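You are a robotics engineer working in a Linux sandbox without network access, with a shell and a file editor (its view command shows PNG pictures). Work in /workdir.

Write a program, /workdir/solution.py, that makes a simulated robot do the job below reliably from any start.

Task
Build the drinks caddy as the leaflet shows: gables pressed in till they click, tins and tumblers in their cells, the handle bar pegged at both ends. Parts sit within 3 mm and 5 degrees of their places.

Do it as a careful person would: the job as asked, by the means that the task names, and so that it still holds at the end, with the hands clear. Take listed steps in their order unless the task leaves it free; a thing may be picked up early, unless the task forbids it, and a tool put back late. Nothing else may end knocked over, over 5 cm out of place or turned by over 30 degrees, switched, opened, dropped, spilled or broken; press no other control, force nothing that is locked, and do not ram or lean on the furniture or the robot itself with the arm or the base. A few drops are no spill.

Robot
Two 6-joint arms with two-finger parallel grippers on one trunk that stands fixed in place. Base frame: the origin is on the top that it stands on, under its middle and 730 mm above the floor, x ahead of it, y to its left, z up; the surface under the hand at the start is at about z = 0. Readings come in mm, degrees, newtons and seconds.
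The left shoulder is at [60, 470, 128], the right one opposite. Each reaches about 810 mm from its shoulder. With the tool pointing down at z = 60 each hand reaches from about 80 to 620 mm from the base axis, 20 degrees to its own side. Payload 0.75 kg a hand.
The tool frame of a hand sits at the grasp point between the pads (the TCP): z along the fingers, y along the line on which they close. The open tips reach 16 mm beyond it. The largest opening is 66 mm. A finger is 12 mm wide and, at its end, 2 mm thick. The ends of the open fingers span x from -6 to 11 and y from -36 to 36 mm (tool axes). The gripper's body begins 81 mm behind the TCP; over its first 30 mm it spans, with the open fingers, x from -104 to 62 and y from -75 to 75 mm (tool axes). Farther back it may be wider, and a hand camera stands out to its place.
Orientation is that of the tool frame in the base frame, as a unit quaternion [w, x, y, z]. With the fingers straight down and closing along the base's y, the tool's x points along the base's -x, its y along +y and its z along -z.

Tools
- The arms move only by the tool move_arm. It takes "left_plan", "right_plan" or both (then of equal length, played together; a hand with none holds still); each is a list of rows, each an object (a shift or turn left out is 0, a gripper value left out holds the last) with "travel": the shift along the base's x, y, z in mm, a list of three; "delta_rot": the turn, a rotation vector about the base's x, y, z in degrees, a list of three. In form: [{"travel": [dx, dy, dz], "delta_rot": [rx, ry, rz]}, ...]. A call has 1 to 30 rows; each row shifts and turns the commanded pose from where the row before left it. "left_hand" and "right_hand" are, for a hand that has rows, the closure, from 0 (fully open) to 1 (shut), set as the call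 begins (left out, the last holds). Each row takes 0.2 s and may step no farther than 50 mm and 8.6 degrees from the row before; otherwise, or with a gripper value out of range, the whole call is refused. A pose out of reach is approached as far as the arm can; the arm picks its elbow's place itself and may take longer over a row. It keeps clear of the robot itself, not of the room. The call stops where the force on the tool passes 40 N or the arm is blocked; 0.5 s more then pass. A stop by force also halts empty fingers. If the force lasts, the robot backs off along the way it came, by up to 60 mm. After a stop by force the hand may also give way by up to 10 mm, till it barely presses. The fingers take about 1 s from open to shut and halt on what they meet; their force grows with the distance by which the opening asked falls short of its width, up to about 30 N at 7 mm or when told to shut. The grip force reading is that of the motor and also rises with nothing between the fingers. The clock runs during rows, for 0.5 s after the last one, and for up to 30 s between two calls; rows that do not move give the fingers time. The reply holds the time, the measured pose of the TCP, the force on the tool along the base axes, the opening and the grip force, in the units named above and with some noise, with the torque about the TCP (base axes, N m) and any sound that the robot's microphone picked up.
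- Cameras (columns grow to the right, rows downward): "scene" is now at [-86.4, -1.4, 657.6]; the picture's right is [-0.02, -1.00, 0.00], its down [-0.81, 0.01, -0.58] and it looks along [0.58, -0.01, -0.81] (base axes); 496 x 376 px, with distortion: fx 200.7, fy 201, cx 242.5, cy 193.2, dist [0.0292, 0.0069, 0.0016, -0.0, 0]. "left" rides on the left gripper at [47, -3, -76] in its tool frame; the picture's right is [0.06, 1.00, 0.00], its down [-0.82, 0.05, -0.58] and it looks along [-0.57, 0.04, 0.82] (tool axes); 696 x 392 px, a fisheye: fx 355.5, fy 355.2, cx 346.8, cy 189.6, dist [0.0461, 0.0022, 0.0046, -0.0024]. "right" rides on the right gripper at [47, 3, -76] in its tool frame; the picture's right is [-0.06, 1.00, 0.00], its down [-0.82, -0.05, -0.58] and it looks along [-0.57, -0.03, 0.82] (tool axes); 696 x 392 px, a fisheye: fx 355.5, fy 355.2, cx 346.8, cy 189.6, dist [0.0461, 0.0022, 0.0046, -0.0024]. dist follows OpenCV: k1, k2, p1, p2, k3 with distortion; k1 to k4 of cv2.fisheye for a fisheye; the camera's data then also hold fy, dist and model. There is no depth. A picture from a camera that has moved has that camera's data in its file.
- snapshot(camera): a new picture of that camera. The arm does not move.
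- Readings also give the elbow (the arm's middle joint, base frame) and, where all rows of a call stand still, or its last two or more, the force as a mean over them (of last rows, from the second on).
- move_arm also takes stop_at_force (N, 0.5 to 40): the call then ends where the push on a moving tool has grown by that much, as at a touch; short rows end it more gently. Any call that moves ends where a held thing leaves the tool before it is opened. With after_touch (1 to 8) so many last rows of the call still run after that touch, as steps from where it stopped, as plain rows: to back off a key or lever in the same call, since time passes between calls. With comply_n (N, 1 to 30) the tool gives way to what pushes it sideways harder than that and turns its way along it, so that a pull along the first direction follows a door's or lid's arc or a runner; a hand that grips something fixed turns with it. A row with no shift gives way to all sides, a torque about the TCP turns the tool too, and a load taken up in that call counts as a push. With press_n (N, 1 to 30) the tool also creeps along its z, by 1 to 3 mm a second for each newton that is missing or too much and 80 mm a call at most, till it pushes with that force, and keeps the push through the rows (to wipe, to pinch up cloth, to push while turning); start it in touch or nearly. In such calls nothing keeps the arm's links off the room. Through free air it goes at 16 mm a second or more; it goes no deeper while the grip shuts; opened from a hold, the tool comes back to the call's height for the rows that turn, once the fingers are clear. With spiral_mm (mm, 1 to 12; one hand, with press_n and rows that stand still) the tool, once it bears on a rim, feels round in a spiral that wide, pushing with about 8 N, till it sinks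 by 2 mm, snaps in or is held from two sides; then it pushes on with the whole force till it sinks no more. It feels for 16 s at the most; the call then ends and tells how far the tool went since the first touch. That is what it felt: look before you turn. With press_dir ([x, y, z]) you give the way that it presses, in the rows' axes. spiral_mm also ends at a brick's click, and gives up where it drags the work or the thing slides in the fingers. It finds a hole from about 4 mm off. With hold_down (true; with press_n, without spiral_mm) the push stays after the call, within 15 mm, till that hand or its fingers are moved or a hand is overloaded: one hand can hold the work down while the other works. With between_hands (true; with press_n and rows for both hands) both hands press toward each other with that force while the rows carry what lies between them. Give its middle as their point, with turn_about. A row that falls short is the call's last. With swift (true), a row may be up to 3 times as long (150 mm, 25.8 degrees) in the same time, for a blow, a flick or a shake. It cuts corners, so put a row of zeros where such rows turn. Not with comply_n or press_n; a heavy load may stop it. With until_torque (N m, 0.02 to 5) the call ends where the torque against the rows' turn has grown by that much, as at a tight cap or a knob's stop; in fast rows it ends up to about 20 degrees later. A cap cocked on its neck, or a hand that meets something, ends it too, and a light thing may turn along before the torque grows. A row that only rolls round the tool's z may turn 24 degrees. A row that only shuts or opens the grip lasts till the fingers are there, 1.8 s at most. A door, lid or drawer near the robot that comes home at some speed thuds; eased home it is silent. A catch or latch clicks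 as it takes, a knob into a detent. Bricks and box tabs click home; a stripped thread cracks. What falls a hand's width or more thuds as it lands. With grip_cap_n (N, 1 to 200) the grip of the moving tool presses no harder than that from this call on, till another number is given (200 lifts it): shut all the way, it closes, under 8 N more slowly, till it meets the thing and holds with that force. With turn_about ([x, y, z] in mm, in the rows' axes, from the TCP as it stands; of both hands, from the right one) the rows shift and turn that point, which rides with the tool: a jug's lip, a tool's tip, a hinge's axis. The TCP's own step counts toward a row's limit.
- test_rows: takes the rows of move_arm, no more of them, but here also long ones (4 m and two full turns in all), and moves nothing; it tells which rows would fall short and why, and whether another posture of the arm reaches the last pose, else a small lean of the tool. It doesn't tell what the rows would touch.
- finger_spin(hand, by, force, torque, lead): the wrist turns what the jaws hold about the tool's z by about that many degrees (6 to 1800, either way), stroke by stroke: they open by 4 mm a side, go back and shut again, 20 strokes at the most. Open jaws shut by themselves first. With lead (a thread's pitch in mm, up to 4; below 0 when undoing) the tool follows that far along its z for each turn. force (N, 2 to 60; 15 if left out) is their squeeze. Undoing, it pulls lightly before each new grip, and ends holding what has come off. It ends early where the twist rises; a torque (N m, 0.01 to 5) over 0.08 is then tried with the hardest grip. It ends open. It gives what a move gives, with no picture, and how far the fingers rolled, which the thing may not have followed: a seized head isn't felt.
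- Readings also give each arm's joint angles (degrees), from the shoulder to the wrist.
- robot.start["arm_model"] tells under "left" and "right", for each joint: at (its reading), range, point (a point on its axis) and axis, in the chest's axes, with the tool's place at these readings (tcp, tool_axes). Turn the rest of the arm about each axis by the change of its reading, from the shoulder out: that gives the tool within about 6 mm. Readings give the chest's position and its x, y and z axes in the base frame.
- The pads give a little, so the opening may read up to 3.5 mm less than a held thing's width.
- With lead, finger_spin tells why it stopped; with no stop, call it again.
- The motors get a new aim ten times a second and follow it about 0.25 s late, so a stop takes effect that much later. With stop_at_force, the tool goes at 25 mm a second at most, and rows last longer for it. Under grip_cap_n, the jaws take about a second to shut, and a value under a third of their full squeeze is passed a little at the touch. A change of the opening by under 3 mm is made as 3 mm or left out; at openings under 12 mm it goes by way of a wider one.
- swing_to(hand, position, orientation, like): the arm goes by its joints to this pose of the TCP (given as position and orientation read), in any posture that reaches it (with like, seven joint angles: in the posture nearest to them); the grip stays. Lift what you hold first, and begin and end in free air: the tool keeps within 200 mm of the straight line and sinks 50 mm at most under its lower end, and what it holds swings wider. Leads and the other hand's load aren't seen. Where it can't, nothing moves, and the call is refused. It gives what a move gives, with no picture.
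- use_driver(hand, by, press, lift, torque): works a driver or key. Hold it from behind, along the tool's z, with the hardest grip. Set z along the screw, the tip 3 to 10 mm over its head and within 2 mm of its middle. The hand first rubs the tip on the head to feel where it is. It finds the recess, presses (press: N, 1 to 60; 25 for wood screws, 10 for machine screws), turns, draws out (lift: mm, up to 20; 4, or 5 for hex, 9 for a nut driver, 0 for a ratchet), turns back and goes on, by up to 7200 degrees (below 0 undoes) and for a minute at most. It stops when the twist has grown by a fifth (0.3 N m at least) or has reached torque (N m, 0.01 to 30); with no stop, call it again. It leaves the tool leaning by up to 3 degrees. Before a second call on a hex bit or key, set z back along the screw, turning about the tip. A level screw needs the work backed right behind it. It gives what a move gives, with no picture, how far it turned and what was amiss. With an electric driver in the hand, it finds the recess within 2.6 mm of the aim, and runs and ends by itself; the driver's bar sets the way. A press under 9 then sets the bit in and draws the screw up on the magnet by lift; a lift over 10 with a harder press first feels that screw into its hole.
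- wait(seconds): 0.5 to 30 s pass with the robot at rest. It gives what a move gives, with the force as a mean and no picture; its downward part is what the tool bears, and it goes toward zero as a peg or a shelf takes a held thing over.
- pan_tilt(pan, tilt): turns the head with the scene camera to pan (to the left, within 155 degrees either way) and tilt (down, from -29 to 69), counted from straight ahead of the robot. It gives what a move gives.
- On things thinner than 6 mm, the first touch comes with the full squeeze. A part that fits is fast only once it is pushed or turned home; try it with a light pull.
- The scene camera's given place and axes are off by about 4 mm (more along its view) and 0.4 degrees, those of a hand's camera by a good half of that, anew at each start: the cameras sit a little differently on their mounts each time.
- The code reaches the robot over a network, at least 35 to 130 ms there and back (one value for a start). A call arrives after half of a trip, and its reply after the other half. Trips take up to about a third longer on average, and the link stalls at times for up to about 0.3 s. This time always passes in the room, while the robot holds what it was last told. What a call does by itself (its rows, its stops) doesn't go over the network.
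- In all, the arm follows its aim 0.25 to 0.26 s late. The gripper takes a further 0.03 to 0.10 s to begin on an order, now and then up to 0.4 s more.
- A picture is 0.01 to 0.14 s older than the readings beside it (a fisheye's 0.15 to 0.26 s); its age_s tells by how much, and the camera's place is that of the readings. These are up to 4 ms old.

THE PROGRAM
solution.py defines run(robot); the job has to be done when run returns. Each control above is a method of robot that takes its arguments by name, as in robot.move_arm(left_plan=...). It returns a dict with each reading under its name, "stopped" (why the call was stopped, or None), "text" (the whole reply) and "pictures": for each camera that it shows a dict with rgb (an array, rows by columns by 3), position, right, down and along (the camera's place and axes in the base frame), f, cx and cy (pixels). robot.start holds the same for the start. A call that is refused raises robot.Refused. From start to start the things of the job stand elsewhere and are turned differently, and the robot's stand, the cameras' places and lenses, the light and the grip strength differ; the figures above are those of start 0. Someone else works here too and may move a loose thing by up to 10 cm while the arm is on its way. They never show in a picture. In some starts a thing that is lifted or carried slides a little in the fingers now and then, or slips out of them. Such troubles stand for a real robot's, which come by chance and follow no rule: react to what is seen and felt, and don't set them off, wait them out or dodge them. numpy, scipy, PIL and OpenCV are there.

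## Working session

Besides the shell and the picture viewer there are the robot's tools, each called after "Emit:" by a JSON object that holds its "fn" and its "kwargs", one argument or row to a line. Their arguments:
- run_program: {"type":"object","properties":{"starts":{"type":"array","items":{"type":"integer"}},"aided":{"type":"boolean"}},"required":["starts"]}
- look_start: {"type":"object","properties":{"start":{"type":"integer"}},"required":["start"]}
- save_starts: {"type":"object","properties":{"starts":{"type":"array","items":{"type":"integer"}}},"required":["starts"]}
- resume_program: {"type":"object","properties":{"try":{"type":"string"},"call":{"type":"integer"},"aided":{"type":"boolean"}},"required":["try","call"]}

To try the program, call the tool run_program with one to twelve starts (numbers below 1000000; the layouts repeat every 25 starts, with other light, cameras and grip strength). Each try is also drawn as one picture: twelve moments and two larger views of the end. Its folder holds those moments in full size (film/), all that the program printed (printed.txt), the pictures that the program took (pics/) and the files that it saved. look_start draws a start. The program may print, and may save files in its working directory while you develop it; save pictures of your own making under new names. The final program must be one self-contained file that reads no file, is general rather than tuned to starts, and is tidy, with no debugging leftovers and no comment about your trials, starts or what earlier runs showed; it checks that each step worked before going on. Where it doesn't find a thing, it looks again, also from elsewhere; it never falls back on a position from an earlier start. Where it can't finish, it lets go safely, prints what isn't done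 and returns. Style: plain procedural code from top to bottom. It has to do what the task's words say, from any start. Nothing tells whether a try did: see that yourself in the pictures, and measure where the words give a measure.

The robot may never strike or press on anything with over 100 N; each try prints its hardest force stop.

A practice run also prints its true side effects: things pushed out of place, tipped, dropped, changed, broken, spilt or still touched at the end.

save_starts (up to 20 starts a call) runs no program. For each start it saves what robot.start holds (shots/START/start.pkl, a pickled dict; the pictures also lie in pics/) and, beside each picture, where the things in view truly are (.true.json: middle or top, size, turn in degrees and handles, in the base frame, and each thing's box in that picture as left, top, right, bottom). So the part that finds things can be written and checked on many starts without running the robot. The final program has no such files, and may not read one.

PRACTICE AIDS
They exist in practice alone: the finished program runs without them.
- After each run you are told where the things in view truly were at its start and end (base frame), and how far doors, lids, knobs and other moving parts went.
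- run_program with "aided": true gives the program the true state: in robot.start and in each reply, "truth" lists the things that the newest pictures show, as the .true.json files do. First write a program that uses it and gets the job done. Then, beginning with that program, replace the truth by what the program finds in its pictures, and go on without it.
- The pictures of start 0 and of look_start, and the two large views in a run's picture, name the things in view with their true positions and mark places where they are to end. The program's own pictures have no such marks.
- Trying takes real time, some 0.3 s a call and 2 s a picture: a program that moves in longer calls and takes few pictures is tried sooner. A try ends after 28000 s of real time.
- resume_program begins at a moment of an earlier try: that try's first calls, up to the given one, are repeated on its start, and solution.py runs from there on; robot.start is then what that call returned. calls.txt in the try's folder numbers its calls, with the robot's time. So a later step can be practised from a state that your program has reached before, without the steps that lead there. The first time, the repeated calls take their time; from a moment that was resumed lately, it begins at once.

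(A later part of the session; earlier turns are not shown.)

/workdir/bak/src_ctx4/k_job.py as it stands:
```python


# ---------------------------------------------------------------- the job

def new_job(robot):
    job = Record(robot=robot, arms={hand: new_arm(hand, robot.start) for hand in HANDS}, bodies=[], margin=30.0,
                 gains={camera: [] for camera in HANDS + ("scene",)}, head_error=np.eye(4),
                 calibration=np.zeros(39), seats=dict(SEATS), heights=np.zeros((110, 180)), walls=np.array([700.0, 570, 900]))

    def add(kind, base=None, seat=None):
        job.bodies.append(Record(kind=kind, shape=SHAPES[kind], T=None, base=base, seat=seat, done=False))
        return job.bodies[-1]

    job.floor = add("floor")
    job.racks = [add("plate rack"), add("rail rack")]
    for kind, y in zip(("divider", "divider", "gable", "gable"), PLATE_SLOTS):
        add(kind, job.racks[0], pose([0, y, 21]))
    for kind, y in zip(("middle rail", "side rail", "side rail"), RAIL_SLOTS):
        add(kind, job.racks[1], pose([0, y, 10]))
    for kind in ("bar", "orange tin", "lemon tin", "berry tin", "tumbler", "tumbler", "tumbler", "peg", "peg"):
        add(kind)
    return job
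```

```bash
cd /workdir && wc -l src/*.py && cp -r src bak/src_ctx9 && cat src/g_planning.py
```

```text
   168 src/a_base.py
   166 src/b_shapes.py
   381 src/c_vision.py
   377 src/d_motion.py
   195 src/e_looking.py
    89 src/f_finding.py
   410 src/g_planning.py
   247 src/h_measuring.py
   247 src/i_handling.py
   190 src/k_job.py
  2470 total


# ---------------------------------------------------------------- choosing holds
#
# A grip is the tool's pose in a part's frame. Of each kind's sets of grips, the first is the one with
# which it is set in; the others serve to pick it up where it lies awkwardly, and to hand it over.

PAD = np.array([2.5, 0.0, 10.0])
TILTS = (0, 15, -15, 30, -30, 45, -45)
ALL_ROUND = range(-150, 181, 30)
ACROSS_Z = (rx(90), rx(90) @ rz(180))
ACROSS_X = (rx(90) @ rz(90), rx(90) @ rz(-90))


def grip_set(width, opening, spots, tilts, frames=(np.eye(3),)):
    """Grips that close along a frame's y and lean about it, with the middle of the pads on one of the spots."""
    choices = list(itertools.product(np.array(spots, float), tilts, frames))
    return Record(width=width, opening=opening,
                  grips=np.array([pose(spot, frame @ ry(tilt) @ DOWN) @ pose(-PAD) for spot, tilt, frame in choices]),
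                  costs=np.array([0.3 * min(60, abs(tilt - tilts[0])) + 0.4 * norm(np.abs(spot) - np.abs(spots[0]))
                                  for spot, tilt, _ in choices]))


def handling(way, gates, slack, hover, step, *sets, skew=0, retreat=45):
    """The way out of a kind's seat; how far out it passes narrow openings, and how far off it may be there;
    how far before the first it is measured; the turns that leave it the same; its sets of grips;
    the turn with which it is brought there; and how far the fingers draw back from it."""
    return Record(way=np.array(way, float), gates=gates, slack=slack, hover=hover, sets=sets, round=step < 180,
                  turns=np.array([pose(R=rz(angle)) for angle in range(0, 360, step)]), retreat=retreat,
                  arrival=pose((gates[0] + hover) * np.array(way), rz(skew)))


def face_spots(xs, zs):
    return [(side * x, 0, z) for z in zs for x in xs for side in ((1, -1) if x else (1,))]


def board_handling(gate, slack, hover, spots, edge_spots, skew=0):
    return handling(UP, [gate], slack, hover, 180, grip_set(6, 24, spots, TILTS),
                    grip_set(50, 64, [(x, -5, 25) for x in edge_spots], (0, 20, -20), ACROSS_Z),
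                    grip_set(6, 24, face_spots((14, 50), (17, 33)), ALL_ROUND), skew=skew)


def can_handling(height):
    return handling(UP, [50], 2.5, 45, 15, grip_set(53, 66, face_spots([0], (height - 16, height - 9)), TILTS + (60, -60)),
                    grip_set(50, 66, face_spots([0], (18, 44, 70)), ALL_ROUND))


HANDLING = {
    "divider": board_handling(11, 1.0, 20, face_spots((14, 30, 45), (22, 33)), (13, -13)),
    "gable": handling(UP, [11], 1.0, 20, 180, grip_set(6, 24, face_spots([0], [90]), TILTS),
                      grip_set(42, 60, [(0, -5, 128)], (0, 20, -20), ACROSS_X),
                      grip_set(6, 24, face_spots((0, 20), (20, 60, 100)) + face_spots([52], [25]), ALL_ROUND), retreat=75),
    "middle rail": board_handling(25, 1.5, 45, face_spots((0, 12, 52), [33]), (0, 55, -55), skew=33),
    "side rail": board_handling(25, 1.5, 45, face_spots((0, 12, 55), [33]), (0, 60, -60)),
    "orange tin": can_handling(88), "lemon tin": can_handling(88), "berry tin": can_handling(88),
    "tumbler": can_handling(84),
    "bar": handling([-1, 0, 0], [228, 30], 1.6, 20, 180, grip_set(16, 36, [(-115, 0, 3)], (-35, -25, -45)),
                    grip_set(16, 36, face_spots((0, 60), [2]), TILTS), grip_set(16, 36, [(0, -2, 0)], TILTS, ACROSS_Z)),
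    "peg": handling(UP, [26], 0.9, 20, 15, grip_set(16, 28, face_spots([0], (17, 20, 13)), TILTS + (60, -60, 90, -90)),
                    grip_set(52, 64, [(0, -2, 0), (0, -3.5, 0), (2.5, -2, 0), (-2.5, -2, 0)], TILTS[:5], ACROSS_Z),
                    grip_set(6, 16, face_spots([0], [-10]), ALL_ROUND)),
}
SEATS = {
    "divider": [pose([x, 0, 0], rz(90)) for x in (-33, 33)],
    "gable": [pose([x, 0, 0], rz(90)) for x in (-99, 99)],
    "middle rail": [pose()],
    "side rail": [pose([0, y, 0]) for y in (-66, 66)],
    "orange tin": [pose([-66, 33, 0])], "lemon tin": [pose([0, 33, 0])], "berry tin": [pose([66, 33, 0])],
    "tumbler": [pose([x, -33, 0]) for x in (-66, 0, 66)],
    "bar": [pose([0, 0, HOLE_HEIGHT])],
    "peg": [pose([x, 0, HOLE_HEIGHT + 8]) for x in (-111, 111)],
}
CANS = ("orange tin", "lemon tin", "berry tin", "tumbler")
LEAST_ROOM, DEEPEST_GRAZE = 1.0, 1.5
HANDOVER_COST = 40.0
PALM_CORNERS = np.array([[0, -77, -70], [0, 77, -70], [64, 0, -80], [-106, 0, -82], [-106, 0, -138], [0, 0, -200], [0, 0, 0]])


def pick_poses(part, grips):
    """For each grip and turn: the tool's poses before the grasp, at it, and after the lift."""
    T = part.T @ HANDLING[part.kind].turns @ grips[:, None]
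    return np.stack([T @ pose(-50 * UP), T, pose(45 * UP) @ T], 2)


def place_poses(kind, seat, grips):
    """For each grip and turn: the tool's poses from before the entry to the seat, and after letting go."""
    rules = HANDLING[kind]
    shorts = np.linspace(rules.gates[0] + rules.hover, 0, 2 + rules.gates[0] // 70)
    poses = [seat @ rules.turns @ T @ grips[:, None] for T in [rules.arrival] + [pose(short * rules.way) for short in shorts]]
    return np.stack(poses + [poses[-1] @ pose(-rules.retreat * UP)], 2)


def reach_costs(job, arm, poses):
    """The postures for rows of poses, and for each row a cost that grows near the joints' limits.

    It is infinite where the arm cannot get there, or would plainly meet the room or the head's post."""
    paths = postures(arm, poses)
    spare = spare_of(paths).min(-1)
    swing, raised = np.radians(paths[..., 0]), np.radians(paths[..., 1])
    bend = SHOULDER[arm.hand][:2] + ELBOW[2] * np.sin(raised)[..., None] * np.stack([np.cos(swing), np.sin(swing)], -1)
    palm = poses[..., None, :3, 3] + PALM_CORNERS @ np.swapaxes(poses[..., :3, :3], -1, -2)
    free = (bend @ WALL_WAYS.T < job.walls - BEND_RADIUS - 4).all(-1)
    free &= (((palm[..., 0] > 60) | (np.abs(palm[..., 1]) > 60)) & (above_ground(job, palm) > 5)).all(-1)
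    smooth = np.abs(np.diff(paths, axis=-2)).max((-1, -2), initial=0) < 45
    return paths, np.where((spare > 3) & smooth & free.all(-1), 150 / np.maximum(spare - 1, 1), np.inf)


def best_row(job, arm, poses, points, bodies, more=0):
    """The cost and the number of the row of poses that is easiest to reach and leaves most room."""
    paths, costs = reach_costs(job, arm, poses)
    costs, best = costs + more, (np.inf, 0)
    for row in np.argsort(costs):
        if costs[row] >= best[0]:
            break
        room = clearance(job, arm, paths[row], points, bodies, 10)
        if room > -DEEPEST_GRAZE:
            best = min(best, (costs[row] + 60 / max(room, LEAST_ROOM) - 6 + 30 * max(0, LEAST_ROOM - room), row))
    return best


def fits_round(part, grip, opening):
    return depth_in(part.shape, apply(grip, hand_points(opening))).min() > LEAST_ROOM


def pick_choice(job, arm, part, hold, number, ignored=()):
    """How an arm would pick a part up with one of a set's grips, and at what cost."""
    grip, cost, row = hold.grips[number], np.inf, 0
    if fits_round(part, grip, hold.opening):
        cost, row = best_row(job, arm, pick_poses(part, grip[None])[0], hand_points(hold.opening),
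                             fixed_obstacles(job, [part, *ignored]))
    cost += 25 * sum(plan.part is part and plan.arm is arm and (plan.grip == grip).all() for plan in job.failed_picks)
    return Record(cost=cost + hold.costs[number], part=part, arm=arm, hold=hold, grip=grip, turn=HANDLING[part.kind].turns[row])


def place_choice(job, arm, part, seat, grip):
    """What it costs to set a part in with a grip, and how it is best turned in its seat."""
    rules, seat, bodies = HANDLING[part.kind], job.floor.T @ seat, fixed_obstacles(job, [part])
    poses, hole = place_poses(part.kind, seat, grip[None])[0], seat[:3, 3] + UP
    blind = part.kind == "peg" and cast(bodies, hole, unit((poses[:, -2] @ arm.camera)[:, :3, 3] - hole))[0] < 80
    cost, row = best_row(job, arm, poses, hand_points(rules.sets[0].width + 4), bodies, 15 * blind)
    return Record(cost=cost, turn=rules.turns[row])


def cheapest(bounds, evaluate):
    """The cheapest of some choices, from lower bounds of their costs and a function for the whole; None if none will do."""
    best = Record(cost=np.inf)
    for bound, *choice in sorted(bounds, key=lambda item: item[0]):
        if bound >= best.cost:
            break
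        best = min(best, evaluate(*choice), key=lambda found: found.cost)
    return best if best.cost < np.inf else None


def with_cost(choice, more):
    return Record(**dict(vars(choice), cost=choice.cost + more))


def plan_direct(job, part, seat):
    """The best way for one arm to pick a part up and set it into a seat."""
    hold = HANDLING[part.kind].sets[0]
    picks, places = pick_poses(part, hold.grips), place_poses(part.kind, job.floor.T @ seat, hold.grips)

    def evaluate(arm, number):
        pick = pick_choice(job, arm, part, hold, number)
        return with_cost(pick, place_choice(job, arm, part, seat, pick.grip).cost if pick.cost < np.inf else 0)

    return cheapest([(cost, arm, number) for arm in job.arms.values() for number, cost in enumerate(
        hold.costs + reach_costs(job, arm, picks)[1].min(1) + reach_costs(job, arm, places)[1].min(1))], evaluate)


def placing_costs(job, part, seat):
    """For each hand: what it costs to set a part into a seat with each of its first grips."""
    hold = HANDLING[part.kind].sets[0]
    return {hand: hold.costs + [place_choice(job, arm, part, seat, grip).cost for grip in hold.grips]
            for hand, arm in job.arms.items()}


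def passing_cost(hand, placing):
    """What it costs at the least to hand a part on, and back if need be, and then to set it in."""
    return min(HANDOVER_COST + placing[OTHER[hand]].min(), 2 * HANDOVER_COST + placing[hand].min())


def finishing_costs(hand, kind, placing):
    """For each set of grips: what is left to do once a hand holds a part with each of them."""
    costs = [hold.costs + passing_cost(hand, placing) + 10 for hold in HANDLING[kind].sets]
    return [np.minimum(costs[0], placing[hand])] + costs[1:]


def taking_over(part, giver_hold, giver_grip, costs):
    """The best grip for the other hand on a held part, given the costs of each set's grips; None if there is none."""
    rules = HANDLING[part.kind]
    giver = gripper_bodies(giver_grip, giver_hold.width)
    giver += [body for back in (0, 15, 30) for body in gripper_bodies(giver_grip @ pose(-back * UP), giver_hold.width + 6)[:2]]
    turns, bounds = rules.turns[::1 + rules.round], []

    def rooms(points, grips):
        points = (points @ np.swapaxes(grips[..., :3, :3], -1, -2) + grips[..., None, :3, 3]).reshape(-1, 3)
        depths = np.min([depth_in(body.shape, apply(inverse(body.T), points)) for body in giver], axis=0)
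        return depths.reshape(grips.shape[:-2] + (-1,)).min(-1)

    def evaluate(hold, number, turn, cost):
        grip, points = turn @ hold.grips[number], hand_points(hold.opening)
        points = np.vstack([points, points - 20 * UP, points - 40 * UP, hand_points(hold.width)])
        room = min(12, rooms(points, grip)) if fits_round(part, grip, hold.opening) else 0
        return Record(cost=cost + 60 / room - 5 if room > 2.5 else np.inf, hold=hold, grip=hold.grips[number], turn=turn)

    for hold, set_costs in zip(rules.sets, costs):
        grips = turns @ hold.grips[:, None]
        totals = set_costs[:, None] + 8 * (1 + grips[..., :3, 2] @ giver_grip[:3, 2])
        for number, row in np.argwhere(rooms(hand_points(hold.opening)[::11], grips) > 2.5):
            bounds.append((totals[number, row], hold, number, turns[row], totals[number, row]))
    return cheapest(bounds, evaluate)


def plan_handover(job, part, seat):
    """The best way to pick a part up so that the other arm can take it over."""
    rules, placing, bounds = HANDLING[part.kind], placing_costs(job, part, seat), []
    for arm in job.arms.values():
        picks = [hold.costs + reach_costs(job, arm, pick_poses(part, hold.grips))[1].min(1) for hold in rules.sets]
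        rest = finishing_costs(OTHER[arm.hand], part.kind, placing)
        bounds += [(cost + rest[0].min() + HANDOVER_COST, arm, hold, number, rest)
                   for hold, costs in zip(rules.sets, picks) for number, cost in enumerate(costs)]

    def evaluate(arm, hold, number, rest):
        pick = pick_choice(job, arm, part, hold, number)
        over = taking_over(part, hold, pick.grip, rest) if pick.cost < np.inf else None
        return with_cost(pick, HANDOVER_COST + over.cost if over else np.inf)

    return cheapest(bounds, evaluate)


def plan_transfer(job, part, seat):
    """The best arm, grip and turn for picking up a part that is to go into a seat; None if there is none."""
    plan = plan_direct(job, part, seat)
    if plan is None or plan.cost > HANDOVER_COST + 30:
        plan = min(filter(None, (plan, plan_handover(job, part, seat))), key=lambda plan: plan.cost, default=None)
    if plan:
        plan.seat = seat
    return plan


def plan_meeting(job, giver, taker, taker_grip):
    """The pose of a held part at which both arms are at ease while it changes hands; None if there is none."""
    part, bodies = giver.holds, fixed_obstacles(job, [giver.holds])
    random = np.random.default_rng(4)
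    T = np.tile(np.eye(4), (6000, 1, 1))
    T[:, :3, :3] = Rotation.from_quat(random.normal(size=(len(T), 4))).as_matrix()
    middles = random.uniform([240, -120, 150], [460, 200, 280], (len(T), 3))
    T[:, :3, 3] = middles - T[:, :3, :3] @ (giver.grip + taker_grip)[:3, 3] / 2
    rows = [np.stack([T @ grip, T @ grip @ pose(-back * UP)], 1) for grip, back in ((giver.grip, 90), (taker_grip, 50))]
    (giving, costs), (taking, more) = (reach_costs(job, arm, poses) for arm, poses in zip((giver, taker), rows))
    over_caddy = (np.abs(apply(inverse(job.floor.T), middles)[:, :2]) < [140, 105]).all(1)
    costs = costs + more + 0.05 * middles[:, 2] + 8 * over_caddy + 0.02 * np.abs(giving[:, 0] - giver.q).max(1)
    for row in np.argsort(costs)[:min(80, np.isfinite(costs).sum())]:
        links = arm_bodies(giver, giving[row, 0])[3:]
        if min(clearance(job, giver, giving[row], hand_points(giver.opening, part, giver.grip), bodies),
               clearance(job, taker, taking[row], hand_points(FULL_OPENING), bodies + links)) >= job.margin + 5:
            return T[row]
    return None


# ---------------------------------------------------------------- choosing where the caddy stands

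OUTLINE = SHAPES["floor"].marks[SHAPES["floor"].marks[:, 2] < -11.9][::3]
FINE = 4.0


def flat_poses(spots):
    """Poses of the caddy from rows of x, y and heading."""
    T = np.tile(pose(12 * UP), spots.shape[:-1] + (1, 1))
    T[..., :2, 3] = spots[..., :2]
    T[..., :3, :3] = Rotation.from_rotvec(spots.reshape(-1, 3)[:, 2:] * UP, degrees=True).as_matrix().reshape(T[..., :3, :3].shape)
    return T


def free_table(job, but):
    """For each spot of the table: how far it is to the nearest thing, but for some."""
    taken = cv2.resize(np.uint8(job.heights > 0), None, fx=CELL / FINE, fy=CELL / FINE, interpolation=cv2.INTER_NEAREST)
    outlines = [apply(body.T, body.shape.corners) for body in fixed_obstacles(job, but)]
    for corners in outlines + [round_piece((100, 0)) + shoulder for shoulder in SHOULDER.values()]:
        cv2.fillConvexPoly(taken, cv2.convexHull(np.int32(((corners[:, :2] - CORNER) / FINE).round()[:, ::-1])), 1)
    spots = np.moveaxis(np.indices(taken.shape), 0, -1) * FINE + CORNER
    taken |= (spots[..., 0] < 0) | (spots @ WALL_WAYS.T > job.walls).any(-1)
    return np.float32(ndimage.distance_transform_edt(1 - taken) * FINE)


def room_on_table(free, spots):
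    T = flat_poses(spots)
    points = T[..., None, :2, 3] + OUTLINE[:, :2] @ np.swapaxes(T[..., :2, :2], -1, -2)
    return sample(free, (points.reshape(-1, len(OUTLINE), 2) - CORNER)[..., ::-1] / FINE).min(1).reshape(spots.shape[:-1])


def stand_picks(job, part):
    """For each arm: the cost of picking a part up with each of its first grips, once the parts before it are gone."""
    kinds, hold = list(SEATS), HANDLING[part.kind].sets[0]
    gone = [body for body in job.bodies if body.kind in kinds[:kinds.index(part.kind) + 1] or body is job.floor]
    return [np.array([pick_choice(job, arm, part, hold, number, gone).cost for number in range(len(hold.grips))])
            for arm in job.arms.values()]


def stand_places(job, kind, seat, stands):
    """For each arm, pose of the caddy and first grip: roughly what it costs to set a part into a seat."""
    rules, kinds = HANDLING[kind], list(SEATS)
    rows = place_poses(kind, seat, rules.sets[0].grips)[:, ::1 + 2 * rules.round]
    built = [new_body(other, T) for other in kinds[:kinds.index(kind) + 1] for T in SEATS[other] if norm(gap(T, seat)[:3]) > 1]
    points = hand_points(rules.sets[0].width + 4)
    costs = np.full((2, len(stands), len(rows)), np.inf)
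    for number, row in itertools.product(range(len(rows)), range(rows.shape[1])):
        balls = np.vstack([apply(T, points) for T in rows[number, row]])
        if room_for(NOWHERE, balls, np.zeros(len(balls)), built, 2 * LEAST_ROOM) > LEAST_ROOM:
            for arm, arm_costs in zip(job.arms.values(), costs):
                found = reach_costs(job, arm, stands[:, None] @ rows[number, row, :-1])[1]
                arm_costs[:, number] = np.minimum(arm_costs[:, number], found)
    return costs


def parts_of(job, *kinds):
    return [body for body in job.bodies if body.kind in kinds]


def open_seats(job, kind):
    return [seat for seat in job.seats[kind]
            if not any(body.done and body.kind == kind and norm(gap(body.seat, seat)[:3]) < 20 for body in job.bodies)]


def loose_parts(job, kind):
    return [body for body in placed_bodies(job) if body.kind == kind and not body.done]


def work_costs(job, kind, stands):
    """For each pose of the caddy: how hard it would be to put in the loose parts of a kind."""
    parts, seats, hold = loose_parts(job, kind), open_seats(job, kind), HANDLING[kind].sets[0]
    if not seats:
        return np.zeros(len(stands))
    places = [stand_places(job, kind, seat, stands) for seat in seats]
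    costs = np.array([[np.minimum(HANDOVER_COST + 25 + (place + hold.costs).min((0, 2)), 250) for place in places]] * len(seats))
    for i, part in enumerate(parts):
        picks = np.array(stand_picks(job, part))
        costs[i] = np.minimum(costs[i], [(place + picks[:, None]).min((0, 2)) for place in places])
    return np.min([sum(costs[i, j] ** 2 for i, j in enumerate(order)) for order in itertools.permutations(range(len(seats)))], axis=0)


def next_transfer(job, kind):
    """The plan for the part of a kind that is best put in next; None if there is none."""
    parts, seats = loose_parts(job, kind), open_seats(job, kind)
    plans = [[plan_transfer(job, part, seat) for seat in seats] for part in parts]
    orders = [[plans[i][j] for i, j in enumerate(order)] for order in itertools.permutations(range(len(seats)), len(parts))]
    best = min(orders, key=lambda order: sum(plan.cost if plan else 200 for plan in order), default=[])
    if kind == "peg" and len(seats) > 1:
        outer = np.sign(parts_of(job, "bar")[0].seat[0, 3])
        best = [plan for row in ([best] + plans) for plan in row if plan and plan.seat[0, 3] * outer >= 0][:1]
    return min(filter(None, best), key=lambda plan: plan.cost, default=None)


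def spot_of(T):
    return np.r_[T[:2, 3], heading(T[:3, 0])]


def drag_route(free, start, goal, spots):
    """The places on the roomiest way, with one bend, along which the caddy can slide to a goal; None if there is none."""
    bends = np.vstack([(start + goal) / 2, spots[np.random.default_rng(3).permutation(len(spots))[:300]]])
    bends[:, 2] = bends[0, 2] + wrap(bends[:, 2] - bends[0, 2], 180)
    shares = np.linspace(0, 1, 9)[1:, None]
    ways = np.concatenate([start + (bends[:, None] - start) * shares, bends[:, None] + (goal - bends[:, None]) * shares], 1)
    room = room_on_table(free, ways).min(1)
    length = (np.linalg.norm((bends - start) * [1, 1, 2], axis=1) + np.linalg.norm((goal - bends) * [1, 1, 2], axis=1))
    best = np.argmax(np.minimum(room, 20) - length / 25 - 100 * (room < min(10, room_on_table(free, start[None])[0] - 1)))
    return ways[best] if room[best] >= min(10, room_on_table(free, start[None])[0] - 1) else None


def better_stands(job):
    """Ways to slide the caddy to where the rest of the job is clearly easier, best first."""
    free, here = free_table(job, group_of(job, job.floor)), spot_of(job.floor.T)
    spots = np.array(list(itertools.product(range(190, 360, 20), range(-60, 260, 20), range(-90, 90, 10))), float)
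    spots = np.vstack([here, spots[room_on_table(free, spots) > 16]])
    spots[:, 2] = here[2] + wrap(spots[:, 2] - here[2], 180)
    halves = (0,) if any(body.done and body.kind in CANS for body in job.bodies) else (0, 180)
    costs = np.min([sum(work_costs(job, kind, flat_poses(spots + [0, 0, half])) for kind in CANS) for half in halves], axis=0)
    costs += sum(work_costs(job, kind, flat_poses(spots)) for kind in SEATS if kind not in CANS)
    costs[1:] += 500 * len(group_of(job, job.floor)[1:]) + 3 * np.linalg.norm((spots[1:] - here) * [1, 1, 2], axis=1)
    for number in np.argsort(costs)[:40]:
        if number == 0:
            return
        way = drag_route(free, here, spots[number], spots)
        if way is not None:
            yield way


def drag_rows(job, arm, way, hold):
    """Joint angles, a row apart, that slide the caddy along a way, with the tool at that pose in the caddy's frame."""
    stops = [job.floor.T] + [shifted(T, (job.floor.T[2, 3] - T[2, 3] - 2) * UP) for T in flat_poses(way[[7, 15]])]
    return [q for A, B in zip(stops, stops[1:]) for q in line(arm, A @ hold, B @ hold, 8)]


def plan_drag(job):
    """A way to a better place for the caddy, and a grip on one of its boards that leads it there; None if there is none."""
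    group, picks = group_of(job, job.floor), None
    bodies, points = fixed_obstacles(job, group + [arm.holds for arm in job.arms.values()]), hand_points(6)
    for way in better_stands(job):
        picks = picks or sorted((pick_choice(job, arm, board, HANDLING[board.kind].sets[0], number)
                                 for board in group if board.kind in ("divider", "gable")
                                 for arm in job.arms.values() if not arm.holds
                                 for number in range(len(HANDLING[board.kind].sets[0].grips))),
                                key=lambda pick: pick.cost + 0.4 * norm((pick.part.seat @ pick.turn @ pick.grip)[:3, 3]))
        for pick in [pick for pick in picks if pick.cost < 2 * HANDOVER_COST][:40]:
            with contextlib.suppress(NoWay):
                path = drag_rows(job, pick.arm, way, pick.part.seat @ pick.turn @ pick.grip)
                if spare_of(np.array(path)).min() > 4 and clearance(job, pick.arm, path[::2], points, bodies) > 5:
                    return Record(**vars(pick), way=way)
    return None
```

```bash
cd /workdir && cat src/k_job.py
```

```text
# ---------------------------------------------------------------- the job

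MOST_TROUBLES = 12


def new_job(robot):
    job = Record(robot=robot, arms={hand: new_arm(hand, robot.start) for hand in HANDS}, bodies=[], margin=30.0,
                 gains={camera: [] for camera in HANDS + ("scene",)}, head_error=np.eye(4), stand=None, clicked=False,
                 calibration=np.zeros(39), seats=dict(SEATS), failed_picks=[], empty_spots=[],
                 heights=np.zeros((110, 180)), walls=np.array([700.0, 570, 900]))

    def add(kind, base=None, seat=None):
        job.bodies.append(Record(kind=kind, shape=SHAPES[kind], T=None, base=base, seat=seat, done=False,
                                 last_seen=None, came_from=None))
        return job.bodies[-1]

    job.floor = add("floor")
    job.racks = [add("plate rack"), add("rail rack")]
    for kind, y in zip(("divider", "divider", "gable", "gable"), PLATE_SLOTS):
        add(kind, job.racks[0], pose([0, y, 21]))
    for kind, y in zip(("middle rail", "side rail", "side rail"), RAIL_SLOTS):
        add(kind, job.racks[1], pose([0, y, 10]))
    for kind in ("bar", "orange tin", "lemon tin", "berry tin", "tumbler", "tumbler", "tumbler", "peg", "peg"):
        add(kind)
    return job


def get_bearings(job):
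    """Finds the parts with the head camera, maps the room and calibrates the arms."""
    job.head_error = np.eye(4)
    for body in job.bodies:
        body.T = None
    views = survey(job)
    if any(body.T is None for body in [job.floor] + job.racks):
        raise Trouble("the caddy's floor or a rack of its parts is not to be seen")
    map_room(job, views)
    calibrate(job)


def prepare(job):
    for tries_left in (3, 2, 1, 0):
        try:
            get_bearings(job)
            break
        except Trouble as trouble:
            if not tries_left:
                raise
            print(f"Trying again: {trouble}.")
    job.margin = 15
    search(job, parts_of(job, "peg"), peg_block(job), 4)


def peg_block(job):
    rack = job.racks[1]
    return apply(rack.last_seen if rack.T is None else rack.T, [0, 50, 0])


def find_part(job, part):
    """Looks for a part where it was last, then with the head camera, then all round."""
    if part.last_seen is None:
        middle = peg_block(job) if part.kind == "peg" else job.floor.T[:3, 3]
    else:
        middle = apply(part.last_seen, (part.shape.low + part.shape.high) / 2)
        if look_closely(job, part, middle):
            return
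    search(job, [part], middle, len(SEARCH_PATTERN), [] if part.kind == "peg" else survey(job))


def find_missing(job, kind):
    """Looks for the caddy if it is lost, and for a part of a kind if it is lost or no other is at hand."""
    if job.floor.T is None:
        survey(job)
    if job.floor.T is None:
        raise Trouble("the caddy is not to be seen")
    for part in parts_of(job, kind):
        if part.T is None and not holder(job) and (part.last_seen is not None or not loose_parts(job, kind)):
            find_part(job, part)
    if not loose_parts(job, kind):
        raise Trouble(f"no {kind} is to be found")


def choose_tin_side(job):
    """The empty caddy is the same both ways round; the tins get the row that is easier to reach."""
    stands = np.array([job.floor.T, job.floor.T @ pose(R=rz(180))])
    if np.argmin(sum(work_costs(job, kind, stands) for kind in CANS)):
        job.seats.update({kind: [pose(-seat[:3, 3]) for seat in job.seats[kind]] for kind in CANS})


def holder(job):
    return next((arm for arm in job.arms.values() if arm.holds), None)


def pick_up(job, kind):
    if kind in CANS and not any(can.done for can in parts_of(job, *CANS)):
        choose_tin_side(job)
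    job.plan = next_transfer(job, kind)
    if job.plan is None:
        job.stand = None
        for part in loose_parts(job, kind):
            lose(job, part)
        raise Trouble(f"no arm can get at the {kind}")
    take(job, job.plan)


def get_ready(job, seat):
    """Has the held part change hands till it is held well for a seat; returns the arm and the seat, suitably turned."""
    for _ in range(4):
        arm = holder(job)
        part, placing = arm.holds, placing_costs(job, arm.holds, seat)
        place = place_choice(job, arm, part, seat, arm.grip)
        if arm.hold is HANDLING[part.kind].sets[0] and place.cost < passing_cost(arm.hand, placing) + 25:
            return arm, seat @ place.turn
        if passing_cost(arm.hand, placing) == np.inf:
            break
        hand_over(job, arm, placing)
    job.stand = None
    raise Trouble(f"no arm can take the {part.kind} to its place")


def put_in(job, kind):
    """Puts one more part of a kind into the caddy, beginning with the one in hand if there is one."""
    find_missing(job, kind)
    shifted_since = job.stand is None or norm(gap(job.stand, job.floor.T)) > 25 and not holder(job)
    if shifted_since and group_of(job, job.floor)[1:]:
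        move_caddy(job)
    if not holder(job):
        pick_up(job, kind)
    arm, seat = get_ready(job, job.plan.seat)
    part = arm.holds
    set_in(job, arm, seat)
    if kind == "peg" and len(open_seats(job, kind)) > 1:
        draw_bar_home(job, arm, seat)
    part.done, part.base = True, job.floor
    part.seat = inverse(job.floor.T) @ (part.T if kind == "bar" else goal(job, part, seat))
    let_go(job, arm, HANDLING[kind].retreat)
    check_seats(job, [part] if kind in CANS else [], [look(job, arm.hand)])


def review(job, *kinds):
    """Looks into the caddy from two sides and checks the parts of some kinds."""
    check_seats(job, parts_of(job, *kinds), look_twice(job, apply(job.floor.T, 70 * UP), (230, 280)))


def next_kind(job):
    return next((kind for kind in SEATS if open_seats(job, kind)), None)


def build(job):
    """Puts the parts in, in the leaflet's order. After a trouble it goes on from where things are."""
    troubles = dict.fromkeys([*SEATS, None], 0)
    while True:
        kind = next_kind(job)
        try:
            if kind is None:
                return review(job, "peg")
            if holder(job) and troubles[kind] % 4 == 3:
                set_aside(job, holder(job))
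            if kind == "bar" and not troubles[kind]:
                review(job, *CANS)
            put_in(job, kind)
        except (Trouble, job.robot.Refused) as trouble:
            troubles[kind] += 1
            if troubles[kind] > MOST_TROUBLES:
                raise
            print(f"Trying again: {trouble}.")


def leave(job):
    """Lays down what the hands hold and takes them away."""
    for arm in job.arms.values():
        with contextlib.suppress(Trouble, job.robot.Refused):
            if arm.holds:
                set_aside(job, arm)
    for arm in job.arms.values():
        with contextlib.suppress(Trouble, job.robot.Refused):
            park(job, arm)


def run(robot):
    job = new_job(robot)
    try:
        prepare(job)
        build(job)
        print("The caddy is built.")
    except (Trouble, robot.Refused) as trouble:
        left = [f"{len(open_seats(job, kind))} x {kind}" for kind in SEATS if open_seats(job, kind)]
        print(f"Giving up: {trouble}. Not done: {', '.join(left) or 'the last check'}.")
    leave(job)
```

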